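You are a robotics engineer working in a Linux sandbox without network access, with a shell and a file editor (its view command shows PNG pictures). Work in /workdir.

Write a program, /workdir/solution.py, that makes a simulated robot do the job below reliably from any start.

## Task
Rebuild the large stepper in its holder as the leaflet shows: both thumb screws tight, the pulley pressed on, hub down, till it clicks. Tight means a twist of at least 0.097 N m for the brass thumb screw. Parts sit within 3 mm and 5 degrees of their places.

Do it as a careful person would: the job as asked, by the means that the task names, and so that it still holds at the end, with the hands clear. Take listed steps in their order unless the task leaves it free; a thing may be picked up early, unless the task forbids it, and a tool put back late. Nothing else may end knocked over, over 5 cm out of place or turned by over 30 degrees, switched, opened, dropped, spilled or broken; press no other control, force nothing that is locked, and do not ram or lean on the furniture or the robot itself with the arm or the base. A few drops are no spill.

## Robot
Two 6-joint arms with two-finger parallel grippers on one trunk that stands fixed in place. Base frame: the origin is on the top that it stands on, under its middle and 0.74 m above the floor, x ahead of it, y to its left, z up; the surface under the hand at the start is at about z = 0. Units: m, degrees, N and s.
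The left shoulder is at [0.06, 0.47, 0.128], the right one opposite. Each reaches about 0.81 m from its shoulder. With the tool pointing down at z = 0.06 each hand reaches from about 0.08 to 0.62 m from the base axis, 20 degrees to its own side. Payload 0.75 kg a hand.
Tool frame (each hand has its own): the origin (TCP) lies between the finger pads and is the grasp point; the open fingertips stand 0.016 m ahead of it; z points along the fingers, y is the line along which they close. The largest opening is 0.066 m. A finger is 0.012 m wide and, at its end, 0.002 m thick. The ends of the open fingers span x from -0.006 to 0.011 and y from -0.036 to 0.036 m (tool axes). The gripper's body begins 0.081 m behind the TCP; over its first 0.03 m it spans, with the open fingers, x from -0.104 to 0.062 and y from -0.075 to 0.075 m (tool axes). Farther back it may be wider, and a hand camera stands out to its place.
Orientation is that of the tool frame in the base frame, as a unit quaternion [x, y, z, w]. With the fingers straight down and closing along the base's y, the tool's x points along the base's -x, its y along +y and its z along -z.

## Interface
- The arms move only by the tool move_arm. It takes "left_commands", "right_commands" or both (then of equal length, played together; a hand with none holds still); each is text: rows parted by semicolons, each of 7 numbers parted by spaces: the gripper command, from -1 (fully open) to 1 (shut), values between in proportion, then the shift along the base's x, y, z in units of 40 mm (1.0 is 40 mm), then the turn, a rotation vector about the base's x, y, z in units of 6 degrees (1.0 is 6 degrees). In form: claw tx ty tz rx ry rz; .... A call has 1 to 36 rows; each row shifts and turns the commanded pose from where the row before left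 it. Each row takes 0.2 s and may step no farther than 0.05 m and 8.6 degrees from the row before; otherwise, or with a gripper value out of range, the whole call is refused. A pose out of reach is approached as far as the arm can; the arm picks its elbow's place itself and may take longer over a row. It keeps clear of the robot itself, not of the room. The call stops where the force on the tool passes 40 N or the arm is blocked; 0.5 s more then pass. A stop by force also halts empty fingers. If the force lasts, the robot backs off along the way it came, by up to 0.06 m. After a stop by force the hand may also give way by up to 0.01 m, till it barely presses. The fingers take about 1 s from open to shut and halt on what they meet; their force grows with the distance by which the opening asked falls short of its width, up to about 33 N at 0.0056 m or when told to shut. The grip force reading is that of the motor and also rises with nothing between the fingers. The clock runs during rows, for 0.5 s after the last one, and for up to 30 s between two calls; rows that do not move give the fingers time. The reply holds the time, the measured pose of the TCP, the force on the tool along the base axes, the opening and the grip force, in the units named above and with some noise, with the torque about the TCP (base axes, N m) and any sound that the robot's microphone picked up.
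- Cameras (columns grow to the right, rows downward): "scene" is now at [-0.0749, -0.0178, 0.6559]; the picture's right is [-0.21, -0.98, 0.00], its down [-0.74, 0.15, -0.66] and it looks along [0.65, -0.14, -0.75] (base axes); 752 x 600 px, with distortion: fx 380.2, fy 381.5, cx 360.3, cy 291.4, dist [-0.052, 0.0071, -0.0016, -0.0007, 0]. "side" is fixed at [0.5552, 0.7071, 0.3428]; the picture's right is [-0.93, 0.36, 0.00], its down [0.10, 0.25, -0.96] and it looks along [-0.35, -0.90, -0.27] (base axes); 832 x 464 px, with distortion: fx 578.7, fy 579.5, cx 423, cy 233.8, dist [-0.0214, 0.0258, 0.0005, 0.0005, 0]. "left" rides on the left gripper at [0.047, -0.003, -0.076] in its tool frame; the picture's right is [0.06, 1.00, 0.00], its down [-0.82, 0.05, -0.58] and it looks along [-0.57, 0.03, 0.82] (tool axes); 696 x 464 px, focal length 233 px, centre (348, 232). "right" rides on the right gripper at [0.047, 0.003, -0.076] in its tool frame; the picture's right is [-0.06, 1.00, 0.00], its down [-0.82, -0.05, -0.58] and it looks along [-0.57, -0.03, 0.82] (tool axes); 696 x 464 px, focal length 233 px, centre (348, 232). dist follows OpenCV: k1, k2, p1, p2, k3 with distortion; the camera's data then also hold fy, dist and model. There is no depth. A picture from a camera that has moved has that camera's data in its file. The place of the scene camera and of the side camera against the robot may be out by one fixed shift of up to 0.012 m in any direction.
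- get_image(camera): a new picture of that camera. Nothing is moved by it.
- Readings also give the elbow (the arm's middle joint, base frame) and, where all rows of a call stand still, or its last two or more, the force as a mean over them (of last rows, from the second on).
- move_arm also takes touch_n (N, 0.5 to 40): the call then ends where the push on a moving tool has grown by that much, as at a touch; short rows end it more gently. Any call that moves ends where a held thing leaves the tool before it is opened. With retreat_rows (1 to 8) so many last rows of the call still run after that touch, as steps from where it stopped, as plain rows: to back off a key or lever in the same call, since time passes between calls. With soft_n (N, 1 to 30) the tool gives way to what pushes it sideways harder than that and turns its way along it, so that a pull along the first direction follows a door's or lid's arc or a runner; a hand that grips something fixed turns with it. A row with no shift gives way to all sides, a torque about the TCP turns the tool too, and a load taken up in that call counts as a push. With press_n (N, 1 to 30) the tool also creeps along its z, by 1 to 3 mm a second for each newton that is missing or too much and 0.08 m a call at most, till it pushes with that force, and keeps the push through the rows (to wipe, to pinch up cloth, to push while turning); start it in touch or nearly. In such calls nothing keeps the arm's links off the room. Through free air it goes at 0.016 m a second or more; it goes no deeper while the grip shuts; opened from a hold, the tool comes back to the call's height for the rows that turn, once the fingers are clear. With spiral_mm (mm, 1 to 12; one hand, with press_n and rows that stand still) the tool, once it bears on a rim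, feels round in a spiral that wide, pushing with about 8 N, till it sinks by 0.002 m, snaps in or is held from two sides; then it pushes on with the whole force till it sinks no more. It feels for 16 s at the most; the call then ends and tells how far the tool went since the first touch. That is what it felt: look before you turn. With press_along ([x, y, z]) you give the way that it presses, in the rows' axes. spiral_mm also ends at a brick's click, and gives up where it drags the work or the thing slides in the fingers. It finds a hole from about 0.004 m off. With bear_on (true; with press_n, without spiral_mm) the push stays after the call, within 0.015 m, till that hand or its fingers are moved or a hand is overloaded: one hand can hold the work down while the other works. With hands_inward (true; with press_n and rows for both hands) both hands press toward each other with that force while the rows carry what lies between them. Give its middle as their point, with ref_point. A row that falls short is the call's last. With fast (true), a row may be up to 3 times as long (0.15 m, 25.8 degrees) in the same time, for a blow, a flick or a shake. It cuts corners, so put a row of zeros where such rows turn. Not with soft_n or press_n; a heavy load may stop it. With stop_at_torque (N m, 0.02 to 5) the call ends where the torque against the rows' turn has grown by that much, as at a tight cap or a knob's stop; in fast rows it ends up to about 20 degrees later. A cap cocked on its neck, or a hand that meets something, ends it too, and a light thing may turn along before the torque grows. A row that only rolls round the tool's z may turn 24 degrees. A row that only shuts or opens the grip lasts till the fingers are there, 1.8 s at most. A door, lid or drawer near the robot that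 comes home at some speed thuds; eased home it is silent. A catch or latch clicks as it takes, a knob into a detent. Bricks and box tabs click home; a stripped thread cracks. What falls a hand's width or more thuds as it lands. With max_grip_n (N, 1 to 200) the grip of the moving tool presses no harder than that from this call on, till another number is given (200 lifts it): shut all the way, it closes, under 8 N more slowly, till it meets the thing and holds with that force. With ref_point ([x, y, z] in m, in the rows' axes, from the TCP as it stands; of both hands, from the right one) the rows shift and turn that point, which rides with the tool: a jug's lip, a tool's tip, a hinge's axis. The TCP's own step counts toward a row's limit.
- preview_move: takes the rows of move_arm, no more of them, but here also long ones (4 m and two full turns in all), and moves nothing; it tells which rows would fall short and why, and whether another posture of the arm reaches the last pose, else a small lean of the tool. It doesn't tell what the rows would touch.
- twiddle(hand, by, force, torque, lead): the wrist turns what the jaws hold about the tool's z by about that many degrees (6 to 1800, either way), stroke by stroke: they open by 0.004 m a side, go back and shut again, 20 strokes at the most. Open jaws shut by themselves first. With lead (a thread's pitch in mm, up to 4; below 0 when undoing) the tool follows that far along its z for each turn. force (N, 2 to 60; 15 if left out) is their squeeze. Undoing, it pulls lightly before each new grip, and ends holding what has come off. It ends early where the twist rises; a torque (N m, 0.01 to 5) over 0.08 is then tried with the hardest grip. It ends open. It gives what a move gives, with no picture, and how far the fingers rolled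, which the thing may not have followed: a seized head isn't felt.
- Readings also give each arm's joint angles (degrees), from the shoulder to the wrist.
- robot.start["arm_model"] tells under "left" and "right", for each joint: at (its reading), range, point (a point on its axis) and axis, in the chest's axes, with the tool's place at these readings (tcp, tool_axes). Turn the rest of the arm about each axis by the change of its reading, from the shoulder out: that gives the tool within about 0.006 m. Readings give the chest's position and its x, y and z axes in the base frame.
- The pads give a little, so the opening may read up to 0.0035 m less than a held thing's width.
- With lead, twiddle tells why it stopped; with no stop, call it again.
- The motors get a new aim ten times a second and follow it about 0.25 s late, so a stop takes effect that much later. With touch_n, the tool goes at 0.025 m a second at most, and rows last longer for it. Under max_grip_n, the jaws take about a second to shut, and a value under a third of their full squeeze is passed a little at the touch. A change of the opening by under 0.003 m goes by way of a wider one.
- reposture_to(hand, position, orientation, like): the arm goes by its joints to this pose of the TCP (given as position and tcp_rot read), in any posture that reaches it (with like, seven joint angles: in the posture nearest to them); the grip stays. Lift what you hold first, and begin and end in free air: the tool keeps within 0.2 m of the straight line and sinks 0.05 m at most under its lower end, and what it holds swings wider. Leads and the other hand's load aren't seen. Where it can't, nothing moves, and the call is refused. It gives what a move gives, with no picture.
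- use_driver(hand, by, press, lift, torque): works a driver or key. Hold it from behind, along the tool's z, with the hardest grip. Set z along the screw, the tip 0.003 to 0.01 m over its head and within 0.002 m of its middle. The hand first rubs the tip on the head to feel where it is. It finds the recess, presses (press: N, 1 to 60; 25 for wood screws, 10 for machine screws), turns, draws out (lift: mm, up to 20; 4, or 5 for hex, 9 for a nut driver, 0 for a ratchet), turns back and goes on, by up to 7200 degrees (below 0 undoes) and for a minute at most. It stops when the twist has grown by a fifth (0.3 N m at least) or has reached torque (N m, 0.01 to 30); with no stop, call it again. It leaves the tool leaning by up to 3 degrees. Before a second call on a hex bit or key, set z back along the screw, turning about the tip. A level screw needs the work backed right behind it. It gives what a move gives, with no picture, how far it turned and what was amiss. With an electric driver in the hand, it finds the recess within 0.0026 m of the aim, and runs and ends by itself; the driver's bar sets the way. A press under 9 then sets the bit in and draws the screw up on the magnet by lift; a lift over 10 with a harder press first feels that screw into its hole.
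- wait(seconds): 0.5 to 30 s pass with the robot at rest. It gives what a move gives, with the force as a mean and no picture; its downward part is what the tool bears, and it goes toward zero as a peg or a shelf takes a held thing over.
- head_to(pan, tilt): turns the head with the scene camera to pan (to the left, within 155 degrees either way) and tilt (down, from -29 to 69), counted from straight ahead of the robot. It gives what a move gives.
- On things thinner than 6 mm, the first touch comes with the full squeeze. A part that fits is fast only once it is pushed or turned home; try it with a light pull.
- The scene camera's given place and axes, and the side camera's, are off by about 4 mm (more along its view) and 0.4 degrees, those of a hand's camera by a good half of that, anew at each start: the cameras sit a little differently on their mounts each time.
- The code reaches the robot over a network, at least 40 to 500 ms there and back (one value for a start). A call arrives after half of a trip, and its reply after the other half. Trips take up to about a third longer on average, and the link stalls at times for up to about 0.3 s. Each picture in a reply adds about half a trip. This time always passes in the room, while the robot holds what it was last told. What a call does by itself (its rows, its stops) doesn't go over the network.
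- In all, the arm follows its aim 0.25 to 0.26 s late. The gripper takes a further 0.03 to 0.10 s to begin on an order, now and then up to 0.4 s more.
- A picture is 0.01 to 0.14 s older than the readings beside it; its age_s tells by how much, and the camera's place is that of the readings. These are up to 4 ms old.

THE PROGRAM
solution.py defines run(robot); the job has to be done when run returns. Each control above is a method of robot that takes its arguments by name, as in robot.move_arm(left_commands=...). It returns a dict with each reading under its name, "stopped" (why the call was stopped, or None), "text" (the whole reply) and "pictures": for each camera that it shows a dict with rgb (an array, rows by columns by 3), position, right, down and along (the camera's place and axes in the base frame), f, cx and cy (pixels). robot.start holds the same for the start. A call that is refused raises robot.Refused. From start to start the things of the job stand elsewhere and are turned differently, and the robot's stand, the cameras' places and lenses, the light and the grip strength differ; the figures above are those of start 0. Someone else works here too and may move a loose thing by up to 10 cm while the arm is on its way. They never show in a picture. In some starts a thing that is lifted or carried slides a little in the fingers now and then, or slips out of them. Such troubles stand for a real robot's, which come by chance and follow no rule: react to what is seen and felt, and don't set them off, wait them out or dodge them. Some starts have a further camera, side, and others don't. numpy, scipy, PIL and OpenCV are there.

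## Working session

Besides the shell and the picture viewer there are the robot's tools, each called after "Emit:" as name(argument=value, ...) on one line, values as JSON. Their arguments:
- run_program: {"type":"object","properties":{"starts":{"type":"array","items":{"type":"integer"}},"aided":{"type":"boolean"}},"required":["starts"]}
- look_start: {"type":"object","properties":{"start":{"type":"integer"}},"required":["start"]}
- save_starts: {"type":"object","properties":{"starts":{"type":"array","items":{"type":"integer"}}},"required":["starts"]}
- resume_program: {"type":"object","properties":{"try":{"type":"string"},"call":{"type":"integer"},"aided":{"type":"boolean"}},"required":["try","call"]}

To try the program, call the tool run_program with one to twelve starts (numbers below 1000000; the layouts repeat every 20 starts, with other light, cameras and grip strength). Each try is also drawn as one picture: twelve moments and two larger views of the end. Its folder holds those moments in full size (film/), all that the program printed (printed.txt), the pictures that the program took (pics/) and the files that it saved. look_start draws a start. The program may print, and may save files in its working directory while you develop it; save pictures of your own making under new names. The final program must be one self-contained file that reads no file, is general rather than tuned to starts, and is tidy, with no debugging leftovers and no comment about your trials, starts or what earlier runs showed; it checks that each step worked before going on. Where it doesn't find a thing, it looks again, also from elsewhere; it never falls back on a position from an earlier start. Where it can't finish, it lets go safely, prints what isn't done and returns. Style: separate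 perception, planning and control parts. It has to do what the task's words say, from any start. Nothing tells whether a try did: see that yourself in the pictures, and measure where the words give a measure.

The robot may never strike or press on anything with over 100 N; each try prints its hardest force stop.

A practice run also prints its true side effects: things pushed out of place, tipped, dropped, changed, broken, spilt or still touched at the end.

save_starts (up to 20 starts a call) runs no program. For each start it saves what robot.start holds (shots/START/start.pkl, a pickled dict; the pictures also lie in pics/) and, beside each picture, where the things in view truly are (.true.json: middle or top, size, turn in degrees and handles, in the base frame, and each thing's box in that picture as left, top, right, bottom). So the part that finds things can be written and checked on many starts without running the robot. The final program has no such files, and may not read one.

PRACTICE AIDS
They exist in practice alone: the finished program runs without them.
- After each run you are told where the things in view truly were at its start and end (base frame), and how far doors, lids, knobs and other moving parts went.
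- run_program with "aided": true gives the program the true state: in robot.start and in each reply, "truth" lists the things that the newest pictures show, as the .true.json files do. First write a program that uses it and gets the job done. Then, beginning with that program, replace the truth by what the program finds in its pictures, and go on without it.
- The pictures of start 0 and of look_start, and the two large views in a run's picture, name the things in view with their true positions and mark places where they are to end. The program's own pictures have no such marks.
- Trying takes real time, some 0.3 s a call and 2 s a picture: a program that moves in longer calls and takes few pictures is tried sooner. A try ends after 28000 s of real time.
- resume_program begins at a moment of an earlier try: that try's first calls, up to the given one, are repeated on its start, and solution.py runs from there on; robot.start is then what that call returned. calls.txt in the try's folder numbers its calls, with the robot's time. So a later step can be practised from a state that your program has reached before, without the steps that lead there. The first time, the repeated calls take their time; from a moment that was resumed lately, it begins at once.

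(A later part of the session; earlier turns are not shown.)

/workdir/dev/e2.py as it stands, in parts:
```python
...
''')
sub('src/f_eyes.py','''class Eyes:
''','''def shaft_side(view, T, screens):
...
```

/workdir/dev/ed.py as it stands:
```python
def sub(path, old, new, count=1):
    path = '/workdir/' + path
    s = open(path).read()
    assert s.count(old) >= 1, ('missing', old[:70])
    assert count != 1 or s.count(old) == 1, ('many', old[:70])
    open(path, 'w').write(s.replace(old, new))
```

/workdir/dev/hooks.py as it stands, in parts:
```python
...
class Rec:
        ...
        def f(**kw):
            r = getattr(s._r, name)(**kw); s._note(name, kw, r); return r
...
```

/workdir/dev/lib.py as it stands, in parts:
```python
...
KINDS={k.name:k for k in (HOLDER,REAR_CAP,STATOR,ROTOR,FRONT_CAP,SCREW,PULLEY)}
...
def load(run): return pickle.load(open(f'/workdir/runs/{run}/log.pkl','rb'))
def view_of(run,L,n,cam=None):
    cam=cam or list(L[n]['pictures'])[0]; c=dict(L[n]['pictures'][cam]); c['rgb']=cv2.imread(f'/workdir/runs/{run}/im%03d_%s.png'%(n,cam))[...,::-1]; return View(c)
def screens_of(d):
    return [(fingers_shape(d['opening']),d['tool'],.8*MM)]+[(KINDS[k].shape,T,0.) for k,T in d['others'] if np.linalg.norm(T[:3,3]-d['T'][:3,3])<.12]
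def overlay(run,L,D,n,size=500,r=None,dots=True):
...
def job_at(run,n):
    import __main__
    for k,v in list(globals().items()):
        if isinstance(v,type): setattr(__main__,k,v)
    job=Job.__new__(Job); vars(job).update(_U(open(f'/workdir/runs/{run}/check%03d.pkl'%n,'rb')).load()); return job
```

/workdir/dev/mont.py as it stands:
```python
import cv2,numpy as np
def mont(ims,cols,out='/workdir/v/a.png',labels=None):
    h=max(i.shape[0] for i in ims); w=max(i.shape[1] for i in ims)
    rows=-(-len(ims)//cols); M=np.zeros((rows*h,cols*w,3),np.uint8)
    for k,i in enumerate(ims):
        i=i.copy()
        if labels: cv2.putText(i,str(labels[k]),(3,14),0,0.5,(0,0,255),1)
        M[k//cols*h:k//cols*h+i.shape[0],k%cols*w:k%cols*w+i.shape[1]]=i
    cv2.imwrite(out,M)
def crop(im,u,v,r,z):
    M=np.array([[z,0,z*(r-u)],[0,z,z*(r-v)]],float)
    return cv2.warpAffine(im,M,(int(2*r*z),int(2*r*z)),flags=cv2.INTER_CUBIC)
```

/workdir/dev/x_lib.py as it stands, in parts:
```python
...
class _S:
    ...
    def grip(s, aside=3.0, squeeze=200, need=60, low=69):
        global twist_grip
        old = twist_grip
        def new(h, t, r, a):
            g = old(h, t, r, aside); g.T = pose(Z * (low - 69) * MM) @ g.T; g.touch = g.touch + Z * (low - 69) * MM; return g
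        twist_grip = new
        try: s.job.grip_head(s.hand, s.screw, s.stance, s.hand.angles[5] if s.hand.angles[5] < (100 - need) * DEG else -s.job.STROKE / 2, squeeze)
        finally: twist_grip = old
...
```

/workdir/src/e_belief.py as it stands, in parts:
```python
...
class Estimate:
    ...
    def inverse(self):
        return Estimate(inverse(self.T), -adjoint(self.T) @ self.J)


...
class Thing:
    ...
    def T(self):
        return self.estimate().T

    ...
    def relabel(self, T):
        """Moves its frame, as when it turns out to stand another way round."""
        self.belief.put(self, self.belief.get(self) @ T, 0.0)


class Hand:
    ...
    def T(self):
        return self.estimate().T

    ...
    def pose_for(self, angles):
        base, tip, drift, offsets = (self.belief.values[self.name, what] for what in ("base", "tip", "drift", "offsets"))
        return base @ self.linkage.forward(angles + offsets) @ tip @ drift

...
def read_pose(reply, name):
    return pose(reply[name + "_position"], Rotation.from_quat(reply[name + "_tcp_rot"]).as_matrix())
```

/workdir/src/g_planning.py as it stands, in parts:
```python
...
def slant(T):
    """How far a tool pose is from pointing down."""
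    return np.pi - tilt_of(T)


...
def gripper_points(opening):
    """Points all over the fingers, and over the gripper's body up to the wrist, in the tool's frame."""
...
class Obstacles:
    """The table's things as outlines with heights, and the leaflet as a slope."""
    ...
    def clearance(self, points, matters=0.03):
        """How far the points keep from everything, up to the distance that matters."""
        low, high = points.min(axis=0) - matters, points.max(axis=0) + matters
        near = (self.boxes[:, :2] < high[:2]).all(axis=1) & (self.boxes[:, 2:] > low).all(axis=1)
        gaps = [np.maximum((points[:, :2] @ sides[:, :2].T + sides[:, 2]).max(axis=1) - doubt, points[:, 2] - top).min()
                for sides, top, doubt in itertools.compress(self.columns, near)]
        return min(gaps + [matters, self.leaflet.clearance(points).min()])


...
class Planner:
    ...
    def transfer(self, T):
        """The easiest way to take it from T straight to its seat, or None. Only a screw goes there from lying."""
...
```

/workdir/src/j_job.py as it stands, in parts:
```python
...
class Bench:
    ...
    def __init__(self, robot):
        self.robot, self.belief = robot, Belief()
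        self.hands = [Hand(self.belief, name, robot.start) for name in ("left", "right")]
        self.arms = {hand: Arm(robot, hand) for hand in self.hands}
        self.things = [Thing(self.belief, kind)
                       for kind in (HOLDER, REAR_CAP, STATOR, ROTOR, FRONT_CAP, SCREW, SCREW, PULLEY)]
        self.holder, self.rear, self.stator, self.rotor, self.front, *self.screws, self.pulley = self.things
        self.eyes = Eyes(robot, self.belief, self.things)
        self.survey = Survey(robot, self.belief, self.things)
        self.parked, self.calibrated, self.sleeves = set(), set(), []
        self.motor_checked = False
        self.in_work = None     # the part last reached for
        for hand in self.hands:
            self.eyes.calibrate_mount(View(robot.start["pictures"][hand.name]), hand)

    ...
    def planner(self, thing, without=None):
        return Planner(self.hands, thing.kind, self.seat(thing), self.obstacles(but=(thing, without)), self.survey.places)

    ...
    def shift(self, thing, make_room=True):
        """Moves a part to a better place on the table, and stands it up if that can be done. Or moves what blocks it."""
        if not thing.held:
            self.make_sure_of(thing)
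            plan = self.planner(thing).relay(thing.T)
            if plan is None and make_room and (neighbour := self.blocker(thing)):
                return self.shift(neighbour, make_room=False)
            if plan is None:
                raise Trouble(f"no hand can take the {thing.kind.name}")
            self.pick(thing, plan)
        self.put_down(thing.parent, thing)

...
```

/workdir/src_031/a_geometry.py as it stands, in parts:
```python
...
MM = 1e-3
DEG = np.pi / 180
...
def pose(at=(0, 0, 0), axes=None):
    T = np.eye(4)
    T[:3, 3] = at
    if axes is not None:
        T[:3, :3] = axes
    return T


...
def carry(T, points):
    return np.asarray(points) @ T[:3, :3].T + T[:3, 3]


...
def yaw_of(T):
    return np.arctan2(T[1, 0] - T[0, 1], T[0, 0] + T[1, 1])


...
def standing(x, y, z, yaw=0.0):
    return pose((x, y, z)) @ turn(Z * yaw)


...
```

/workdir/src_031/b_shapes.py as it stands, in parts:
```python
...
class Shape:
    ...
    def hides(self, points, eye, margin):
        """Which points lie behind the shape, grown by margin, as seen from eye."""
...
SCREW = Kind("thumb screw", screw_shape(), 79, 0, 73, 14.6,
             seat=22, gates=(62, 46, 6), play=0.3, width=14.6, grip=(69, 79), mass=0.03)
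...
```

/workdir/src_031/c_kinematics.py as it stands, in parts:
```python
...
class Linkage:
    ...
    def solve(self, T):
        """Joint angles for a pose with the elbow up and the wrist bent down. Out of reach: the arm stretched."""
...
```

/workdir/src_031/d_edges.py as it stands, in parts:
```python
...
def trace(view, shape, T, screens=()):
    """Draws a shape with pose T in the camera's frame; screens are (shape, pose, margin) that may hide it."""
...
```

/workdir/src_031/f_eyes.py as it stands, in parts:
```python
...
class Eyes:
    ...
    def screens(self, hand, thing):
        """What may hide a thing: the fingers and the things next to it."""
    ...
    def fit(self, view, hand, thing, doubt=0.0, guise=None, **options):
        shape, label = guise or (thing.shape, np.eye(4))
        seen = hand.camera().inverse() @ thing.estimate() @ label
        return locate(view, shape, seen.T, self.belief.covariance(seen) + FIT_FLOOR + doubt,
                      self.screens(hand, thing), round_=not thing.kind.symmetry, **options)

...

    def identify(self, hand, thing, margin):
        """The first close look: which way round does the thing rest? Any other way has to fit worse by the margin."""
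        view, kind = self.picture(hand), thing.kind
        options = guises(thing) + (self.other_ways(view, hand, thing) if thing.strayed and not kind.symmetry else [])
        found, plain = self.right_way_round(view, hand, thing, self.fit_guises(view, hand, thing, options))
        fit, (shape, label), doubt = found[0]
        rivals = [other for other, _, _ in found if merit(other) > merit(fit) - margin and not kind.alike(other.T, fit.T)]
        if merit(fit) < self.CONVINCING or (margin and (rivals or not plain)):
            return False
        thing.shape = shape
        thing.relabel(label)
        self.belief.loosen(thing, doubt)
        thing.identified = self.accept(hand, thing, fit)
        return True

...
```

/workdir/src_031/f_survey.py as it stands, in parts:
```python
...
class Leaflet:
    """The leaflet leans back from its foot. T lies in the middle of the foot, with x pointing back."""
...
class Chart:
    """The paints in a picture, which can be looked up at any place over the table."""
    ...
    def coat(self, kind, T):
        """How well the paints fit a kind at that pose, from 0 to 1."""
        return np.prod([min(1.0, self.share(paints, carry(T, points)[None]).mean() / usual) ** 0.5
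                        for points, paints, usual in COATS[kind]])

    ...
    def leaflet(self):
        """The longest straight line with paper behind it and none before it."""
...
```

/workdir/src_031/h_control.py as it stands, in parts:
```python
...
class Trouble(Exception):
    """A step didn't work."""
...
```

```bash
cd /workdir/dev; cat > t5.py <<'E'
from lib import *
import os
out=[]
for run in sorted(glob.glob('../runs/0[23][0-25]_start*')):
    cs=sorted(glob.glob(run+'/check*.pkl')); s=int(run.split('start')[1])%20
    if len(cs)<3 or int(run[8:11])<25: continue
    try: job=job_at(os.path.basename(run),int(cs[1][-7:-4]))
    except Exception as e: continue
    t=[t for t in json.load(open(f'../shots/{s}/pics/000_scene.true.json')) if 'leaflet' in t['name']][0]
    yaw=(t['yaw']+90)*DEG; T=standing(*t['centre'][:2],0,yaw)@pose((-.0965,0,0)); lf=job.survey.leaflet
    if lf: out.append(np.r_[(inverse(T)@lf.T)[:2,3]*1e3,yaw_of(inverse(T)@lf.T)/DEG])
out=np.array(out); print(len(out),out.mean(0),out.std(0),out.min(0),out.max(0))
E
python t5.py; grep -n "def leaflet" -A24 ../src/f_survey.py; grep -n "leaflet" ../src/*.py | grep -v "^../src/f_survey.py:[0-9]*:class" | cut -c1-170
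```

```text
101:    def leaflet(self):
102-        """The longest straight line with paper behind it and none before it."""
103-        best, grid = (-np.inf,), self.GRID[36:] + X * 0.1
104-        for yaw in np.arange(-20, 20.1, 1.5) * DEG:
105-            T = standing(0.37, 0, 0, yaw) @ pose(-X * 0.37)
106-            paper = self.share(("paper", "silver"), carry(T, grid))
107-            step = cv2.filter2D(paper, -1, np.r_[-np.ones(5), 0, np.ones(5)][:, None] / 5)
108-            row = int(np.argmax(step.sum(axis=1)))
109-            if step[row].sum() > best[0]:
110-                best = step[row].sum(), T, row, paper[row:row + 20].max(axis=0, initial=0) * (step[row] > 0.3)
111-        length, T, row, shown = best
112-        covered = np.convolve(shown > 0.4, np.ones(int(Leaflet.WIDTH / self.CELL)), "same")
113-        middle = grid[row, covered > covered.max() - 1.5].mean(axis=0)
114-        return Leaflet(T @ pose(middle)) if length * self.CELL > 0.12 else None
115-
116-    def free_places(self, allowed):
117-        """Places on the bare table or a bare board, each with the room round it."""
118-        places = []
119-        for paint, height in ("table", 0.0), ("wood", BOARD_HEIGHT):
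120-            grid = self.GRID + Z * height
121-            bare = (cv2.blur(self.share((paint,), grid), (3, 3)) > 0.5) & allowed
122-            room = cv2.distanceTransform(np.pad(bare, 1).astype(np.uint8), cv2.DIST_L2, 5)[1:-1, 1:-1] * self.CELL
123-            places += [entry for entry in zip(grid[::12, ::12].reshape(-1, 3), room[::12, ::12].ravel()) if entry[1] > 0.025]
124-        return places
125-
../src/f_survey.py:36:    """The leaflet leans back from its foot. T lies in the middle of the foot, with x pointing back."""
../src/f_survey.py:101:    def leaflet(self):
../src/f_survey.py:177:        self.leaflet, self.places, self.clutter, self.refuted = None, [], [], []
../src/f_survey.py:185:                & (np.hypot(x - 0.06, np.abs(y) - 0.47) > 0.15) & (self.leaflet.clearance(Chart.GRID) > 0))
../src/f_survey.py:188:        """One picture of the scene camera. It has to show the leaflet, which bounds the work."""
../src/f_survey.py:196:        self.leaflet = self.leaflet or chart.leaflet()
../src/f_survey.py:197:        if self.leaflet:
../src/g_planning.py:102:    """The table's things as outlines with heights, and the leaflet as a slope."""
../src/g_planning.py:104:    def __init__(self, bodies, leaflet):
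../src/g_planning.py:106:        self.leaflet = leaflet
../src/g_planning.py:116:        return min(gaps + [matters, self.leaflet.clearance(points).min()])
../src/j_job.py:67:        return Obstacles(bodies + [(corners, 0.0) for corners in fixed], self.survey.leaflet)
../src/j_job.py:117:        for x, y in itertools.product((0.27, 0.48), (0.05, -0.05, 0.25, -0.25)) if self.survey.leaflet else ():
../src/j_job.py:569:        """The steps that aren't done, in the leaflet's order, each as a method and its part."""Traceback (most recent call last):
  File "/workdir/dev/t5.py", line 9, in <module>
    t=[t for t in json.load(open(f'../shots/{s}/pics/000_scene.true.json')) if 'leaflet' in t['name']][0]
                                                                                            ~^^^^^^^^
TypeError: string indices must be integers, not 'str'
```

```bash
cd /workdir/dev; python - <<'E'
s=open('t5.py').read()
s=s.replace("""t=[t for t in json.load(open(f'../shots/{s}/pics/000_scene.true.json')) if 'leaflet' in t['name']][0]""","""t=[t for f in glob.glob(f'../shots/{s}/pics/*.true.json') for t in json.load(open(f))['things'] if 'leaflet' in t['name']][0]""")
open('t5.py','w').write(s)
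E
python t5.py; sed -n 178,204p ../src/f_survey.py
```

```text
37 [ 8.61  4.02 -0.46] [9.11 8.16 0.55] [ -8.55 -11.99  -1.5 ] [24.94 19.48  1.  ]
        self.pan, self.first_charts = None, {}
        belief.put("head", np.eye(4), spread(7, 0.4))     # the scene camera's error

    def allowed(self, beside_trunk=False):
        """The cells of a chart that the arms can work at."""
        x, y, _ = np.moveaxis(Chart.GRID, -1, 0)
        return (((x > 0.08) | beside_trunk) & (x < 0.62) & (np.abs(y) < 0.43) & (np.hypot(x, y) > 0.08)
                & (np.hypot(x - 0.06, np.abs(y) - 0.47) > 0.15) & (self.leaflet.clearance(Chart.GRID) > 0))

    def from_head(self, pan):
        """One picture of the scene camera. It has to show the leaflet, which bounds the work."""
        if pan != self.pan:
            self.robot.head_to(pan=pan, tilt=58)
            self.belief.loosen("head", spread(1.5, 0.1))
            self.pan = pan
        view = View(self.robot.get_image(camera="scene")["pictures"]["scene"])
        camera = self.belief.exact(view.place) @ self.belief.get("head")
        chart = Chart(view, camera.T)
        self.leaflet = self.leaflet or chart.leaflet()
        if self.leaflet:
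            self.places, self.clutter = chart.free_places(self.allowed()), chart.clutter()
            self.search(chart, camera, [], self.first_charts.get(pan))
            self.first_charts.setdefault(pan, chart)

    def from_hand(self, view, hand):
        chart, fingers = Chart(view, hand.camera().T), fingers_shape(hand.opening)
        chart.explain(fingers, hand.T, PAINTS)
```

```bash
cd /workdir/dev; cat > t6.py <<'E'
from lib import *
import os
P=np.vstack(gripper_points(.04))
for run in sorted(glob.glob('../runs/025_start*')+glob.glob('../runs/03[02]_start*')):
    cs=sorted(glob.glob(run+'/check*.pkl')); s=int(run.split('start')[1])%20; name=os.path.basename(run)
    job=job_at(name,int(cs[-1][-7:-4])); L,D=load(name)
    t=[t for f in glob.glob(f'../shots/{s}/pics/*.true.json') for t in json.load(open(f))['things'] if 'leaflet' in t['name']][0]
    true=Leaflet(standing(*t['centre'][:2],0,(t['yaw']+90)*DEG)@pose((-.0965,0,0))); best=[(99,0),(99,0)]
    for n,e in enumerate(L):
        if e['call']!='move_arm': continue
        hand=job.hands['right_commands' in e['kw']]; p=carry(hand.pose_for(hand.linkage.solve(read_pose(e,hand.name))),P)
        best=[min(b,(round(lf.clearance(p).min()*1e3),n)) for b,lf in zip(best,(job.survey.leaflet,true))]
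    print(name[-3:],s,best,end=' | ')
E
python t6.py
```

```text
600 0 [(87, 33), (83, 33)] | 601 1 [(76, 41), (61, 41)] | 602 2 [(46, 17), (29, 19)] | 603 3 [(22, 434), (17, 434)] | 604 4 [(52, 42), (53, 38)] | 605 5 [(78, 62), (67, 62)] | 606 6 [(72, 40), (52, 40)] | 607 7 [(53, 48), (47, 48)] | 608 8 [(40, 634), (45, 634)] | 609 9 [(47, 96), (40, 96)] | 610 10 [(55, 126), (46, 126)] | 611 11 [(30, 469), (29, 469)] | 612 12 [(57, 40), (46, 42)] | 613 13 [(32, 59), (22, 59)] | 614 14 [(77, 40), (67, 40)] | 615 15 [(31, 103), (35, 103)] | 616 16 [(5, 489), (9, 489)] | 617 17 [(64, 40), (63, 40)] | 618 18 [(23, 11), (17, 11)] | 619 19 [(70, 61), (63, 61)] | 620 0 [(99, 0), (81, 39)] | 627 7 [(40, 44), (44, 44)] | 630 10 [(55, 39), (50, 39)] | 631 11 [(27, 508), (29, 510)] | 720 0 [(35, 169), (30, 169)] | 722 2 [(40, 606), (28, 21)] | 723 3 [(37, 122), (20, 122)] | 725 5 [(22, 199), (10, 201)] | 727 7 [(44, 85), (48, 85)] | 729 9 [(35, 596), (25, 598)] | 731 11 [(26, 578), (31, 576)] | 732 12 [(31, 143), (26, 143)] | 735 15 [(36, 546), (15, 546)] | 736 16 [(99, 0), (99, 0)] | 737 17 [(28, 97), (7, 97)] | 738 18 [(23, 11), (16, 11)] | 
```

```bash
cd /workdir/dev; cat > t7.py <<'E'
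from lib import *
import os,copy
old=Obstacles.clearance
for name,attr in (('030_start616','pulley'),('025_start603','pulley'),('030_start612','rotor'),('025_start601','rotor'),('025_start611','pulley'),('025_start610','front')):
    tr=open(f'../runs/{name}/trace.txt').read().split('\n'); kn={'pulley':'pulley','rotor':'rotor','front':'front end cap'}[attr]
    n=[int(l[1:4]) for l in tr if 'PICK '+kn in l][-1]; c=max(int(f[-7:-4]) for f in glob.glob(f'../runs/{name}/check*.pkl') if int(f[-7:-4])<=n)
    job=job_at(name,c); th=getattr(job,attr); lf=job.survey.leaflet; s=int(name[-3:])%20
    t=[t for f in glob.glob(f'../shots/{s}/pics/*.true.json') for t in json.load(open(f))['things'] if 'leaflet' in t['name']][0]
    true=standing(*t['centre'][:2],0,(t['yaw']+90)*DEG)@pose((-.0965,0,0)); print(name,attr,np.round(th.middle*1e3),'foot',true[0,3])
    for scale in 1,.5:
        o=''
        for dx in -12,-4,8,22:
            class S(Leaflet):
                def clearance(self,p): return scale*Leaflet.clearance(self,p)
            job.survey.leaflet=S(true@pose((dx*MM,0,0))); p=job.planner(th).transfer(th.T)
            if p: f,b=(Leaflet(true).clearance(carry(th.T@p.grip.T,g)).min()*1e3 for g in gripper_points(p.grip.approach_opening)); o+=' | %d: c%.1f sl%.0f true f%.0f b%.0f'%(dx,p.cost,slant(p.grip.T)/DEG,f,b)
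            else: o+=' | %d: None'%dx
        print('  ',scale,o)
E
python t7.py
```

```text
030_start616 pulley [495.  63.  14.] foot 0.5285
   1  | -12: c1.5 sl20 true f15 b28 | -4: c1.5 sl20 true f15 b28 | 8: c1.5 sl20 true f15 b28 | 22: c1.5 sl20 true f15 b28
   0.5  | -12: c2.9 sl20 true f15 b28 | -4: c1.8 sl20 true f15 b28 | 8: c1.5 sl20 true f15 b28 | 22: c1.5 sl20 true f15 b28
025_start603 pulley [475.  81.  14.] foot 0.5335
   1  | -12: c0.8 sl20 true f35 b48 | -4: c0.8 sl20 true f34 b23 | 8: c0.7 sl20 true f34 b23 | 22: c0.7 sl20 true f34 b23
   0.5  | -12: c0.8 sl20 true f35 b48 | -4: c0.8 sl20 true f35 b48 | 8: c0.8 sl20 true f35 b48 | 22: c0.7 sl20 true f34 b23
030_start612 rotor [493.  58.  33.] foot 0.5335
   1  | -12: c1.9 sl20 true f61 b66 | -4: c1.9 sl20 true f61 b66 | 8: c1.9 sl20 true f61 b66 | 22: c1.9 sl20 true f61 b66
   0.5  | -12: c1.9 sl20 true f61 b66 | -4: c1.9 sl20 true f61 b66 | 8: c1.9 sl20 true f61 b66 | 22: c1.9 sl20 true f61 b66
025_start601 rotor [482.  35.  33.] foot 0.5335
   1  | -12: c2.0 sl20 true f70 b74 | -4: c2.0 sl20 true f70 b74 | 8: c2.0 sl20 true f70 b74 | 22: c2.0 sl20 true f70 b74
   0.5  | -12: c2.0 sl20 true f70 b74 | -4: c2.0 sl20 true f70 b74 | 8: c2.0 sl20 true f70 b74 | 22: c2.0 sl20 true f70 b74
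025_start611 pulley [ 415. -213.   14.] foot 0.4716322498961836
   1  | -12: c0.6 sl10 true f48 b35 | -4: c0.6 sl10 true f48 b35 | 8: c0.6 sl10 true f48 b35 | 22: c0.6 sl10 true f48 b35
   0.5  | -12: c0.7 sl20 true f57 b79 | -4: c0.7 sl20 true f45 b56 | 8: c0.6 sl10 true f52 b43 | 22: c0.6 sl10 true f48 b35
025_start610 front [467.  62.  15.] foot 0.5305587851926572
   1  | -12: c0.7 sl10 true f50 b46 | -4: c0.7 sl10 true f50 b46 | 8: c0.7 sl10 true f50 b46 | 22: c0.7 sl10 true f50 b46
   0.5  | -12: c0.7 sl20 true f51 b71 | -4: c0.7 sl20 true f51 b71 | 8: c0.7 sl10 true f50 b46 | 22: c0.7 sl10 true f50 b46
```

```bash
cd /workdir/dev && python - <<'E'
from ed import sub
P='src/g_planning.py'
sub(P,'''        """How far the points keep from everything, up to the distance that matters."""
''','''        """How far the points keep from everything, up to the distance that matters.
        The leaflet is only seen from afar, so the gap to it counts half."""
''')
sub(P,'self.leaflet.clearance(points).min()])','self.leaflet.clearance(points).min() / 2])')
E
cd .. && python build.py dev runs/032_start727/check226.pkl
```

```text
built dev 2545 lines
```

Emit:
resume_program(try="032_start727", call=226, aided=true)

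```text
start 727: the program ran to its end; ended at 489 s after 57 calls; force stops 0; side effects: none; picture: runs/036_start727/film.png
truly, at the start (base frame, m): motor holder middle [0.44, 0.049, 0.009], turned 80.0 degrees; rear end cap middle [0.268, 0.235, 0.018], turned 133.0 degrees; wound stator middle [0.459, 0.206, 0.027], turned -34.0 degrees; toothed rotor middle [0.261, 0.085, 0.043], turned 3.0 degrees; front end cap middle [0.205, -0.136, 0.01], turned 99.0 degrees; brass thumb screw middle [0.444, -0.215, 0.049], turned -94.0 degrees; brass thumb screw middle [0.385, -0.21, 0.049], turned -94.0 degrees; blue belt pulley middle [0.238, -0.208, 0.009], turned 123.0 degrees; large stepper parts board middle [0.383, -0.158, 0.022], turned -94.0 degrees; large stepper parts board middle [0.349, 0.241, 0.005], turned -99.0 degrees; large stepper leaflet middle [0.623, 0.034, 0.133], turned -91.0 degrees
truly, at the end (base frame, m): motor holder middle [0.44, 0.049, 0.009], turned 79.0 degrees; rear end cap middle [0.444, 0.049, 0.021], turned 79.0 degrees; wound stator middle [0.441, 0.049, 0.048], turned -101.0 degrees; toothed rotor middle [0.441, 0.049, 0.064], turned 20.0 degrees; front end cap middle [0.441, 0.049, 0.076], turned 78.0 degrees; brass thumb screw middle [0.424, 0.074, 0.066], turned -47.0 degrees; brass thumb screw middle [0.465, -0.016, 0.015], turned 133.0 degrees; blue belt pulley middle [0.238, -0.208, 0.009], turned 123.0 degrees; large stepper parts board middle [0.348, 0.242, 0.005], turned -99.0 degrees; large stepper parts board middle [0.383, -0.159, 0.022], turned -95.0 degrees; orange t-shirt middle [0.353, 0.593, 0.048], its own corners (two of the hem, then the upper outer ends) [[0.447, 0.601, 0.008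], [0.342, 0.573, 0.006], [0.433, 0.722, 0.016], [0.422, 0.533, 0.005]], the middle of its top edge [0.242, 0.625, 0.009], 12% lying open; white laundry basket middle [0.455, 0.615, 0.043], turned -90.0 degrees; large stepper leaflet middle [0.623, 0.034, 0.133], turned -91.0 degrees; green t-shirt middle [0.561, 0.621, 0.05], its own corners (two of the hem, then the upper outer ends) [[0.463, 0.664, 0.006], [0.495, 0.646, 0.005], [0.464, 0.581, 0.034], [0.465, 0.596, 0.008]], the middle of its top edge [0.62, 0.6, 0.082], 13% lying open
Trouble: the thumb screw isn't where it should be
Trouble: the thumb screw isn't where it should be
Trouble: no hand can take the thumb screw
Trouble: no hand can take the thumb screw
Trouble: no hand can take the thumb screw
Trouble: no hand can take the thumb screw
Trouble: no hand can take the thumb screw
Not done: install the thumb screw.
Not done: tighten the thumb screw.
Not done: tighten the thumb screw.
Not done: install the pulley.
END left 4 twists [] calls 58 robot 489 s real 171 s cpu 18 s
```

```bash
cd /workdir && diff -rq src src_031; grep -E "TROUBLE|PICK|PUT|IDENT|TRUE|SURVEY thumb" runs/036_start727/trace.txt | cut -c1-150 | head -14; ls runs/036_start727 | grep check | tr '\n' ' '
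```

```text
Files src/e_belief.py and src_031/e_belief.py differ
Files src/g_planning.py and src_031/g_planning.py differ
Files src/j_job.py and src_031/j_job.py differ
[  0  364] PICK thumb screw left at [436.  28.  22.] tilt 9 slant 22/30 cost 0.79 [-52.  34.  65.   9.  56.  -7.]
[  2  367] TROUBLE the thumb screw isn't where it should be
[ 11  386] IDENT thumb screw False False [439.  17.  94.] tilt 9 yaw 74 
[ 13  390] IDENT thumb screw False False [439.  17.  94.] tilt 9 yaw 74 
[ 15  395] IDENT thumb screw True True [423.  15. 103.] tilt 6 yaw 75 
[ 15  395] PICK thumb screw left at [428.  21.  30.] tilt 6 slant 26/30 cost 0.76 [-47.  31.  71. -14.  53.  46.]
[ 17  398] TROUBLE the thumb screw isn't where it should be
[ 26  418] IDENT thumb screw False False [423.  15. 103.] tilt 6 yaw 75 
[ 28  422] IDENT thumb screw True True [428.  21.  86.] tilt 8 yaw 75 
[ 28  422] TROUBLE no hand can take the thumb screw
[ 35  437] TROUBLE no hand can take the thumb screw
[ 42  453] TROUBLE no hand can take the thumb screw
[ 49  469] TROUBLE no hand can take the thumb screw
[ 56  485] TROUBLE no hand can take the thumb screw
check000.pkl check002.pkl check005.pkl check009.pkl check017.pkl check020.pkl check024.pkl check028.pkl check031.pkl check035.pkl check038.pkl check042.pkl check045.pkl check049.pkl check052.pkl check056.pkl 
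```

```bash
cd /workdir/dev && cat > t8.py <<'E'
from lib import *
ims=[]
for run,ns in (('032_start727',(224,235)),('036_start727',(15,28))):
    L,D=load(run)
    for n in ns:
        print(run,n,[(d['kind'],round(d['sup'],2)) for d in D if d['n']==n]); ims.append(overlay(run,L,D,n,size=330,r=70))
mont(ims,4)
E
python t8.py; grep -B1 "IDENT thumb screw True" ../runs/036_start727/trace.txt ../runs/032_start727/trace.txt | grep sup | cut -c20-160 | head -14; echo; grep -h -B1 "IDENT .* True True" ../runs/03[02]_start*/trace.txt | grep sup | awk '{for(i=1;i<=NF;i++) if($i=="vis") v=$(i+1); k=($0~/thumb/)?"screw":($0~/pulley/)?"pulley":($0~/rotor/)?"rotor":"box"; print k,v}' | sort -k1,1 -k2,2n | awk '{a[$1]=a[$1]" "$2} END{for(k in a) print k, substr(a[k],1,110)}'
```

```text
032_start727 224 [('thumb screw', np.float64(0.56))]
032_start727 235 [('thumb screw', np.float64(0.58))]
036_start727 15 [('thumb screw', np.float64(0.67))]
036_start727 28 [('thumb screw', np.float64(0.71))]
7/trace.txt-[ 15  395]    l thumb screw   sup 0.67 vis  41 sur 2.3 ok  d[-8.2  6.6  9.2 -7.4  2.4  1.2] seat[-2.6 17.3  8.3 -3.  -5.4  0. ]
7/trace.txt-[ 28  422]    l thumb screw   sup 0.71 vis  37 sur 3.4 ok  d[-12.6   6.5 -15.    6.1  13.1  -0. ]
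7/trace.txt-[168  277]    r thumb screw   sup 0.81 vis  33 sur 1.4 ok  d[-3.6  2.6  6.1 -0.  -0.  -0. ]
7/trace.txt-[203  321]    r thumb screw   sup 0.87 vis  35 sur 1.3 ok  d[-4.6  1.1  5.5 -0.1 -0.2 -0. ]
7/trace.txt-[224  360]    l thumb screw   sup 0.56 vis  27 sur 1.8 ok  d[ 5.8 11.2 -0.1  4.8 -8.   0.2] seat[ 6.5 11.  -0.1  4.3 -8.3 -0. ]
7/trace.txt-[235  382]    l thumb screw   sup 0.58 vis  27 sur 1.8 ok  d[ 4.   0.7  1.7 -6.2  6.7  0. ] seat[10.1 11.   2.  -1.5 -1.2  0. ]
7/trace.txt-[246  404]    l thumb screw   sup 0.57 vis  25 sur 0.7 ok  d[ 2.2 -1.   1.2 -2.1 -0.1  0. ] seat[10.8 12.   3.1 -1.9 -0.1  0. ]
7/trace.txt-[261  433]    l thumb screw   sup 0.65 vis  41 sur 3.1 ok  d[-10.1  16.2   6.9   2.8  -2.2   0. ]
7/trace.txt-[276  463]    l thumb screw   sup 0.68 vis  42 sur 1.5 ok  d[-0.2  5.2  4.7 -0.1 -4.3  0. ]
7/trace.txt-[291  493]    l thumb screw   sup 0.61 vis  45 sur 0.9 ok  d[ 1.3  2.2  4.4 -1.  -1.5  0. ]
7/trace.txt-[306  523]    l thumb screw   sup 0.61 vis  47 sur 0.6 ok  d[ 2.7  1.5  3.3 -0.1 -0.7  0.4]
7/trace.txt-[321  553]    l thumb screw   sup 0.60 vis  49 sur 0.8 ok  d[1.6 3.9 3.5 1.6 0.4 1. ]
7/trace.txt-[338  586]    l thumb screw   sup 0.59 vis  49 sur 0.8 ok  d[ 2.9  0.1  2.4 -0.8 -1.2  0. ]

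rotor  77 80 81 83 84 84 84 85 85 85 86 87 87 87 88 88 88 89 90 90 90 91 91 92 92 92 97 97 99 116 116 118 118 120 12
pulley  38 47 47 48 58 62 62 65 66 66 67 67 68 68 69 69 69 69 70 70 70 70 71 71 72 72 72 73 73 73 75 75 75 78
box  42 82 84 87 125 137 138 140 140 142 142 143 143 144 144 144 144 146 146 147 147 147 149 150 150 150 150 150 1
screw  19 25 27 27 30 31 31 31 32 32 32 32 33 33 33 33 33 33 33 33 33 33 33 34 34 34 34 34 34 34 34 34 34 34 35 35 3
```

View /workdir/v/a.png

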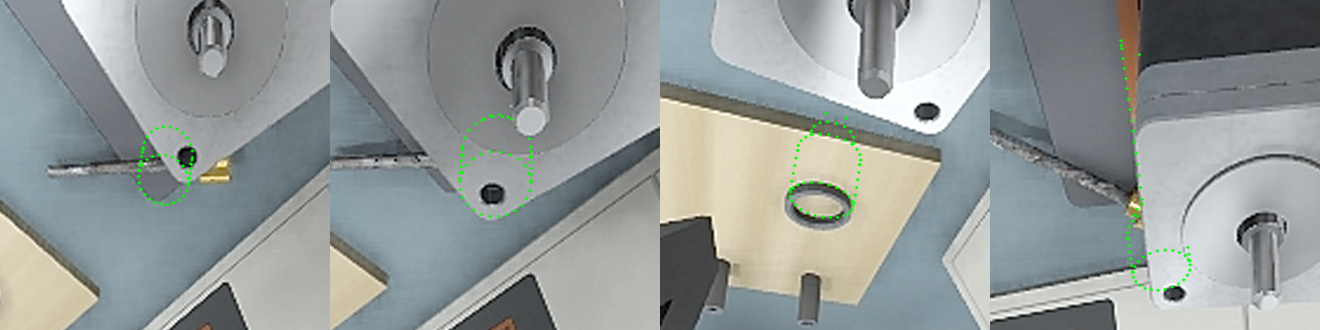

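```bash
cd /workdir && sed -n 1,100p src/f_survey.py; sed -n 126,176p src/f_survey.py; sed -n 204,272p src/f_survey.py
```

```text
# =============================================================================
# Perception, part 4: finding the things anywhere on the table
# =============================================================================
# Against the table top's colour: brightness, red over blue, green over both; then how far each varies.
PAINTS = {"table": ((-0.05, 0.0, 0.0), (0.35, 0.045, 0.02)), "wood": ((0.05, 0.46, 0.02), (0.35, 0.12, 0.025)),
          "paper": ((0.32, 0.23, -0.02), (0.12, 0.04, 0.02)), "silver": ((0.1, 0.15, -0.045), (0.3, 0.045, 0.02)),
          "steel": ((-0.5, 0.13, -0.045), (0.3, 0.06, 0.025)), "black": ((-1.2, 0.15, -0.04), (0.3, 0.2, 0.06)),
          "copper": ((-0.85, 0.6, -0.05), (0.35, 0.2, 0.05)), "orange": ((-0.2, 1.1, -0.03), (0.35, 0.25, 0.05)),
          "brass": ((-0.3, 1.05, 0.19), (0.5, 0.3, 0.07)), "blue": ((-0.7, -0.75, -0.06), (0.5, 0.25, 0.06))}
RUDDY, BRIGHT, DULL = ("copper", "orange"), ("silver", "paper", "steel"), ("steel", "black", "silver")


def patch(radii, heights):
    return np.array([(*point, z) for z in heights for radius in radii for point in circle(radius, count=12)[0]]) * MM


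def frame_patch():
    points = rectangle(65.4, 65.4, count=8)[0]
    return np.c_[points, np.full(len(points), 15.5)][(points[:, 1] > -32) | (np.abs(points[:, 0]) > 13)] * MM


# Points of each kind, the paints that show there and their usual share. A kind is spotted by its first entry.
COATS = {HOLDER: [(frame_patch(), RUDDY, 0.8), (patch([3], [14]) - Y * 32.7 * MM, DULL, 0.8)],
         STATOR: [(patch([19, 22], [37]), RUDDY, 0.35), (patch([11, 24], [20, 38]), RUDDY + ("black",), 0.8)],
         REAR_CAP: [(patch([12, 24], [15]), BRIGHT, 0.9)],
         FRONT_CAP: [(patch([12, 24], [17]), BRIGHT, 0.9)],
         ROTOR: [(patch([5, 11], [17, 29, 41]), DULL, 0.9)],
         SCREW: [(patch([2, 4], [70, 76]), ("brass",), 0.7)],
         PULLEY: [(patch([3, 7], [6, 14]), ("blue",), 0.8)]}


@dataclass
class Leaflet:
    """The leaflet leans back from its foot. T lies in the middle of the foot, with x pointing back."""
    T: np.ndarray
    WIDTH, LEAN = 0.43, 36 * DEG

    def clearance(self, points):
        behind, aside, height = np.moveaxis(carry(inverse(self.T), points), -1, 0)
        return np.maximum(height * np.sin(self.LEAN) - behind * np.cos(self.LEAN), np.abs(aside) - self.WIDTH / 2 - 0.02)


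class Chart:
    """The paints in a picture, which can be looked up at any place over the table."""
    CELL = 3 * MM
    GRID = np.stack(np.meshgrid(np.arange(-0.048, 0.68, CELL), np.arange(-0.46, 0.46, CELL), 0.0, indexing="ij"), axis=-1)[:, :, 0]

    def __init__(self, view, camera):
        self.view, self.to_camera = view, inverse(camera)
        red, green, blue = np.moveaxis(np.log(cv2.GaussianBlur(view.rgb, (0, 0), 0.7) + 8), 2, 0)
        tones = np.dstack([(red + green + blue) / 3, red - blue, green - (red + blue) / 2])
        pixels = self.pixels(self.GRID[36:176:2, 20:-20:2])
        top = view.sample(tones, pixels)[view.holds(pixels)]
        top = top[top[:, 0] > np.percentile(top[:, 0], 90) - 0.6]
        tones -= np.median(top[top[:, 1] < np.percentile(top[:, 1], 15) + 0.07], axis=0)
        odds = {name: (1 + (((tones - np.float32(mean)) / np.float32(deviation)) ** 2).sum(axis=2) / 6) ** -4.5
                for name, (mean, deviation) in PAINTS.items()}
        total = sum(odds.values()) + 1e-6
        self.tones, self.paints = tones, {name: value / total for name, value in odds.items()}

    def pixels(self, points):
        return self.view.project(carry(self.to_camera, points))

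    def share(self, paints, points):
        """How much of these paints shows at a grid of points."""
        pixels = self.pixels(points)
        return sum(self.view.sample(self.paints[name], pixels) for name in paints) * self.view.holds(pixels, 0)

    def coat(self, kind, T):
        """How well the paints fit a kind at that pose, from 0 to 1."""
        return np.prod([min(1.0, self.share(paints, carry(T, points)[None]).mean() / usual) ** 0.5
                        for points, paints, usual in COATS[kind]])

    def explain(self, shape, T, paints):
        """Fades a thing's paints where it stands, so that they aren't taken for something else."""
        covered = np.zeros(self.view.size[::-1], np.uint8)
        for corners in shape.skin:
            outline = np.round(np.clip(self.pixels(carry(T, corners)), -4000, 4000)).astype(np.int32)
            cv2.fillConvexPoly(covered, cv2.convexHull(outline), 1)
        for name in set(paints):
            self.paints[name][cv2.dilate(covered, np.ones((3, 3))) > 0] *= 0.3

    def fade_unchanged(self, earlier):
        """Fades all paints where an earlier chart of the same view looks the same."""
        near = np.ones((3, 3))
        change = np.maximum(self.tones - cv2.dilate(earlier.tones, near), cv2.erode(earlier.tones, near) - self.tones).max(axis=2)
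        changed = cv2.dilate(np.clip(change / 0.1 - 0.6, 0, 1), np.ones((5, 5)))
        for paint in self.paints.values():
            paint *= 0.35 + 0.65 * changed

    def spots(self, kind, height, allowed):
        """Where, at that height, the kind's paint shows, the most marked place first."""
        grid, size = self.GRID + Z * height, 2 * int(kind.girth * 0.45 * MM / self.CELL) + 1
        shown = self.share(COATS[kind][0][1], grid)
        score = cv2.blur(shown, (size, size)) - 0.75 * cv2.blur(shown, (2 * size + 3, 2 * size + 3))
        peaks = (score >= cv2.dilate(score, np.ones((size + 4, size + 4)))) & (score > 0.05) & allowed
        return grid[peaks][np.argsort(-score[peaks])]

    def clutter(self, height=0.09):
        """The upper corners of whatever large stands beside the work."""
        covered = (self.share(("table", "wood"), self.GRID) < 0.3) & (np.abs(self.GRID[..., 1]) > 0.385)
        outlines = cv2.findContours(covered.astype(np.uint8), cv2.RETR_EXTERNAL, cv2.CHAIN_APPROX_SIMPLE)[0]
        return [self.GRID[outline[:, 0, 1], outline[:, 0, 0]] + Z * height for outline in outlines
                if cv2.contourArea(outline) * self.CELL ** 2 > 15e-4]


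@dataclass
class Sighting:
    kind: Kind
    shape: Shape
    T: np.ndarray
    support: float          # by the picture's edges
    score: float = 0.0      # with its paints and earlier disappointments weighed in

    @property
    def middle(self):
        return self.kind.middle(self.T)

    def near(self, point, distance):
        return np.linalg.norm((self.middle - point)[:2]) < distance


def sightings(chart, kind, allowed, screens, strayed):
    """Every place in a picture where a kind might stand or lie. One that has strayed is looked for more widely."""
    view, camera, found = chart.view, inverse(chart.to_camera), []
    reach = min(16.0, 0.35 * kind.girth) * MM
    for tipped in (0.0,) if kind is HOLDER or (kind.symmetry and not strayed) else (0.0, np.pi / 2):
        shape = SLEEVED_SCREW if kind is SCREW and not tipped else kind.shape
        yaws = np.arange(0, 360, 12) if tipped else np.arange(0, 360 // kind.symmetry, 8) if kind.symmetry else np.zeros(1)
        height = carry(kind.on_table((0, 0), 0, tipped), COATS[kind][0][0])[:, 2].mean()
        for spot in chart.spots(kind, height, allowed)[:9 if strayed else 5]:
            priors = [kind.on_table(spot, yaw * DEG, tipped) for yaw in yaws]
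            tried = [(*search_shifts(view, shape, chart.to_camera @ prior, reach, screens, 1.0 + 0.5 * bool(kind.symmetry)), prior)
                     for prior in priors]
            tried.sort(key=lambda entry: -entry[0] - 0.5 * chart.coat(kind, camera @ entry[1]))
            for _, start, prior in tried[:6 if tipped else 3]:
                fit = fit_edges(view, shape, chart.to_camera @ prior, kind.resting_doubt(prior, 12, 8), start, screens, (3, 2.5))
                usual = 0.85 if tipped else 1.0
                found.append(Sighting(kind, shape, camera @ fit.T, usual * (fit.support - 0.004 * fit.surprise ** 2)))
    return found


class Survey:
    """Finds roughly where the loose things are, in pictures of the whole table."""
    SURE, LIKELY = 0.62, 0.35       # the scores that replace a belief, and that start one
    ORDER = (HOLDER, STATOR, REAR_CAP, FRONT_CAP, PULLEY, SCREW, ROTOR)

    def __init__(self, robot, belief, things):
        self.robot, self.belief, self.things = robot, belief, things
        chart.explain(fingers, hand.T, PAINTS)
        self.search(chart, hand.camera(), [(fingers, chart.to_camera @ hand.T, 0.8 * MM)])

    def refute(self, thing):
        """A close look didn't show the thing where it was believed to be."""
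        self.refuted.append((thing.kind, thing.middle))
        thing.lose()

    def search(self, chart, camera, screens, earlier=None):
        """Goes through the things, the known and the plain ones first. Each explains its part of the picture."""
        def explain(thing):
            paints = [name for _, names, _ in COATS[thing.kind] for name in names] + list(DULL) * (thing.kind is not PULLEY)
            chart.explain(thing.shape, thing.T, RUDDY if thing.kind is HOLDER and strayed else paints)
            placed.append(thing)

        def seen(kind):
            if kind not in cache:
                cache[kind] = sightings(chart, kind, self.allowed(kind in strayed), screens, kind in strayed)
            return self.ranked(cache[kind], chart, placed)
        placed, cache = [], {}
        sought = sorted((thing for thing in self.things if not (thing.identified or thing.parent)),
                        key=lambda thing: (thing.kind is not HOLDER and not thing.found, self.ORDER.index(thing.kind)))
        strayed = [thing.kind for thing in sought if thing.strayed and not thing.found]
        for thing in self.things:
            if thing not in sought:
                explain(thing)
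        for thing in sought:
            if earlier and thing.strayed and not thing.found:
                chart.fade_unchanged(earlier)
                earlier = None
            found = seen(thing.kind)
            if thing.kind is REAR_CAP and any(other.kind is FRONT_CAP and other not in placed for other in sought):
                alike = seen(FRONT_CAP)
                found.sort(key=lambda mine: -mine.score - max([other.score for other in alike if not other.near(mine.middle, 0.04)],
                                                              default=0.0))
            if found and found[0].score > (self.SURE if thing.found else self.LIKELY):
                self.take(thing, found, camera)
            if thing.found:
                explain(thing)

    def ranked(self, found, chart, placed):
        """Those of the sightings whose place is still free, the likeliest first."""
        for sighting in found:
            letdowns = sum(kind is sighting.kind and sighting.near(point, 0.015) for kind, point in self.refuted)
            sighting.score = sighting.support * chart.coat(sighting.kind, sighting.T) * 0.75 ** letdowns
        return sorted((sighting for sighting in found
                       if not any(sighting.near(other.middle, 0.35 * (other.kind.girth + sighting.kind.girth) * MM)
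                                  for other in placed if not (other.kind is HOLDER or other.held))),
                      key=lambda sighting: -sighting.score)

    def take(self, thing, found, camera):
        """Believes the first sighting. For a round part, those of its other ways to rest there are kept as guises."""
        kind, best, T = thing.kind, found[0], found[0].T
        lying = tilt_of(T) > 45 * DEG
        prior = kind.on_table(best.middle, np.arctan2(T[1, 2], T[0, 2]) if lying else yaw_of(T), lying * np.pi / 2)
        thing.shape = best.shape
        thing.set_loose(prior, kind.resting_doubt(prior, 60, 30 if kind.symmetry or lying else 0.1))
        sight = unit(T[:3, :3].T @ (best.middle - camera.T[:3, 3]))
        error = spread(1.5, 1.0 if kind is HOLDER else (8, 8, 3) if kind.symmetry else (4, 4, 90))
        error[:3, :3] += np.outer(sight, sight) * (40 * MM) ** 2
        middle = pose(Z * kind.waist * MM)
        self.belief.update(camera.inverse() @ thing.estimate() @ middle, inverse(camera.T) @ T @ middle, np.linalg.inv(error))
        others = [best]
        for other in found if not kind.symmetry else ():
            distinct = all(angle_between(other.T[:3, 2], known.T[:3, 2]) > 30 * DEG for known in others)
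            if distinct and other.near(best.middle, kind.height * MM) and other.score > 0.6 * best.score:
                others.append(other)
        thing.guises = [(other.shape, inverse(T) @ other.T) for other in others[1:4]]
```

```bash
cd /workdir/dev && cat > t9.py <<'E'
from lib import *
import os,re,collections
res=collections.defaultdict(list)
for run in sorted(glob.glob('../runs/025_start*')+glob.glob('../runs/03[0234567]_start*')):
    name=os.path.basename(run)
    if not os.path.exists(run+'/log.pkl'): continue
    L,D=load(name)
    for l in open(run+'/trace.txt'):
        m=re.match(r'\[\s*(\d+) .*IDENT (.*) True True',l)
        if not m: continue
        n,k=int(m.group(1)),m.group(2); d=[d for d in D if d['n']==n and d['kind']==k][-1]; v=view_of(name,L,n)
        res[k].append((round(float(Chart(v,v.place).coat(KINDS[k],v.place@d['T'])),2),name[:3]+'_'+name[-3:],n))
for k,r in res.items(): print(k,len(r),[f'{c} {a}/{n}' for c,a,n in sorted(r)[:18 if k=='thumb screw' else 5]])
E
python t9.py
```

```text
rear end cap 47 ['0.49 032_729/54', '0.6 034_736/46', '0.86 025_611/43', '0.91 025_605/12', '0.91 032_731/39']
stator 38 ['0.94 025_600/38', '0.95 030_613/33', '0.95 030_614/35', '0.96 030_612/35', '0.96 030_617/47']
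rotor 67 ['0.94 032_735/87', '0.94 032_737/178', '0.95 030_616/62', '0.95 032_737/64', '0.96 030_620/74']
front end cap 56 ['0.1 032_722/189', '0.78 032_720/154', '0.85 032_722/212', '0.96 032_725/117', '0.98 025_605/113']
thumb screw 93 ['0.05 032_723/220', '0.05 032_727/224', '0.05 032_727/235', '0.05 032_727/246', '0.07 032_723/209', '0.07 036_727/28', '0.12 032_727/321', '0.13 032_727/261', '0.13 032_727/276', '0.13 032_727/291', '0.13 032_727/306', '0.13 032_727/338', '0.13 036_727/15', '1.0 025_600/147', '1.0 025_600/176', '1.0 025_601/120', '1.0 025_601/153', '1.0 025_602/123']
pulley 50 ['0.99 030_619/495', '1.0 025_600/466', '1.0 025_601/422', '1.0 025_602/406', '1.0 025_603/427']
```

```bash
cd /workdir/dev && python - <<'E'
from ed import sub
E_='src/f_eyes.py'; J='src/j_job.py'
sub(E_,'''    def identify(self, hand, thing, margin):
''','''    def miscoloured(self, view, hand, thing, T):
        """Whether a part would be in plain view at T, in the camera's frame, and yet its paints don't show there."""
        camera, middle = hand.camera().T, thing.kind.middle(T)[None]
        hidden = any(shape.hides(carry(inverse(place), middle), inverse(place)[:3, 3], margin)[0]
                     for shape, place, margin in self.screens(hand, thing))
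        return not hidden and Chart(view, camera).coat(thing.kind, camera @ T) < 0.3

    def identify(self, hand, thing, margin):
''')
sub(E_,'''        thing.shape = shape
        thing.relabel(label)
''','''        if (thing.strayed or thing.doubts) and self.miscoloured(view, hand, thing, fit.T):
            return False
        thing.shape = shape
        thing.relabel(label)
''')
sub(J,'''            if plan is None:
                raise Trouble(f"no hand can take the {thing.kind.name}")
''','''            if plan is None:
                self.in_work = thing
                raise Trouble(f"no hand can take the {thing.kind.name}")
''')
sub(J,'# the part last reached for','# the part to look at again after a trouble')
E
cat > t10.py <<'E'
from lib import *
for name,n in (('032_start723',220),('032_start723',209),('032_start727',224),('032_start727',261),('036_start727',28),('036_start727',15)):
    L,D=load(name); d=[d for d in D if d['n']==n][-1]; m=SCREW.middle(d['T'])[None]
    print(name,n,any(s.hides(carry(inverse(p),m),inverse(p)[:3,3],g)[0] for s,p,g in screens_of(d)))
E
python t10.py; cd .. && python build.py dev runs/032_start727/check226.pkl
```

```text
032_start723 220 False
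032_start723 209 False
032_start727 224 False
032_start727 261 False
036_start727 28 False
036_start727 15 False
built dev 2555 lines
```

Emit:
resume_program(try="032_start727", call=226, aided=true)

```text
start 727: the program ran to its end; ended at 992 s after 409 calls; force stops 0; side effects: none; picture: runs/037_start727/film.png
truly, at the start (base frame, m): motor holder middle [0.44, 0.049, 0.009], turned 80.0 degrees; rear end cap middle [0.268, 0.235, 0.018], turned 133.0 degrees; wound stator middle [0.459, 0.206, 0.027], turned -34.0 degrees; toothed rotor middle [0.261, 0.085, 0.043], turned 3.0 degrees; front end cap middle [0.205, -0.136, 0.01], turned 99.0 degrees; brass thumb screw middle [0.444, -0.215, 0.049], turned -94.0 degrees; brass thumb screw middle [0.385, -0.21, 0.049], turned -94.0 degrees; blue belt pulley middle [0.238, -0.208, 0.009], turned 123.0 degrees; large stepper parts board middle [0.383, -0.158, 0.022], turned -94.0 degrees; large stepper parts board middle [0.349, 0.241, 0.005], turned -99.0 degrees; large stepper leaflet middle [0.623, 0.034, 0.133], turned -91.0 degrees
truly, at the end (base frame, m): motor holder middle [0.44, 0.049, 0.009], turned 79.0 degrees; rear end cap middle [0.444, 0.048, 0.021], turned 79.0 degrees; wound stator middle [0.441, 0.049, 0.048], turned -102.0 degrees; toothed rotor middle [0.441, 0.049, 0.064], turned 19.0 degrees; front end cap middle [0.44, 0.049, 0.076], turned 78.0 degrees; brass thumb screw middle [0.424, 0.074, 0.061], turned -90.0 degrees; brass thumb screw middle [0.457, 0.024, 0.061], turned 92.0 degrees; blue belt pulley middle [0.441, 0.049, 0.097], turned 170.0 degrees; large stepper parts board middle [0.348, 0.242, 0.005], turned -99.0 degrees; large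 stepper parts board middle [0.384, -0.157, 0.022], turned -95.0 degrees; orange t-shirt middle [0.353, 0.593, 0.048], its own corners (two of the hem, then the upper outer ends) [[0.447, 0.601, 0.008], [0.342, 0.573, 0.006], [0.433, 0.722, 0.016], [0.422, 0.533, 0.005]], the middle of its top edge [0.242, 0.625, 0.009], 12% lying open; white laundry basket middle [0.455, 0.615, 0.043], turned -90.0 degrees; large stepper leaflet middle [0.623, 0.034, 0.133], turned -91.0 degrees; green t-shirt middle [0.561, 0.621, 0.05], its own corners (two of the hem, then the upper outer ends) [[0.463, 0.664, 0.006], [0.495, 0.646, 0.005], [0.464, 0.581, 0.034], [0.465, 0.596, 0.008]], the middle of its top edge [0.62, 0.6, 0.082], 13% lying open
Trouble: the thumb screw isn't where it should be
Trouble: the thumb screw isn't where it was seen
Trouble: the fingers missed the thumb screw
END left 0 twists [0.117, 0.137] calls 410 robot 992 s real 1085 s cpu 63 s
```

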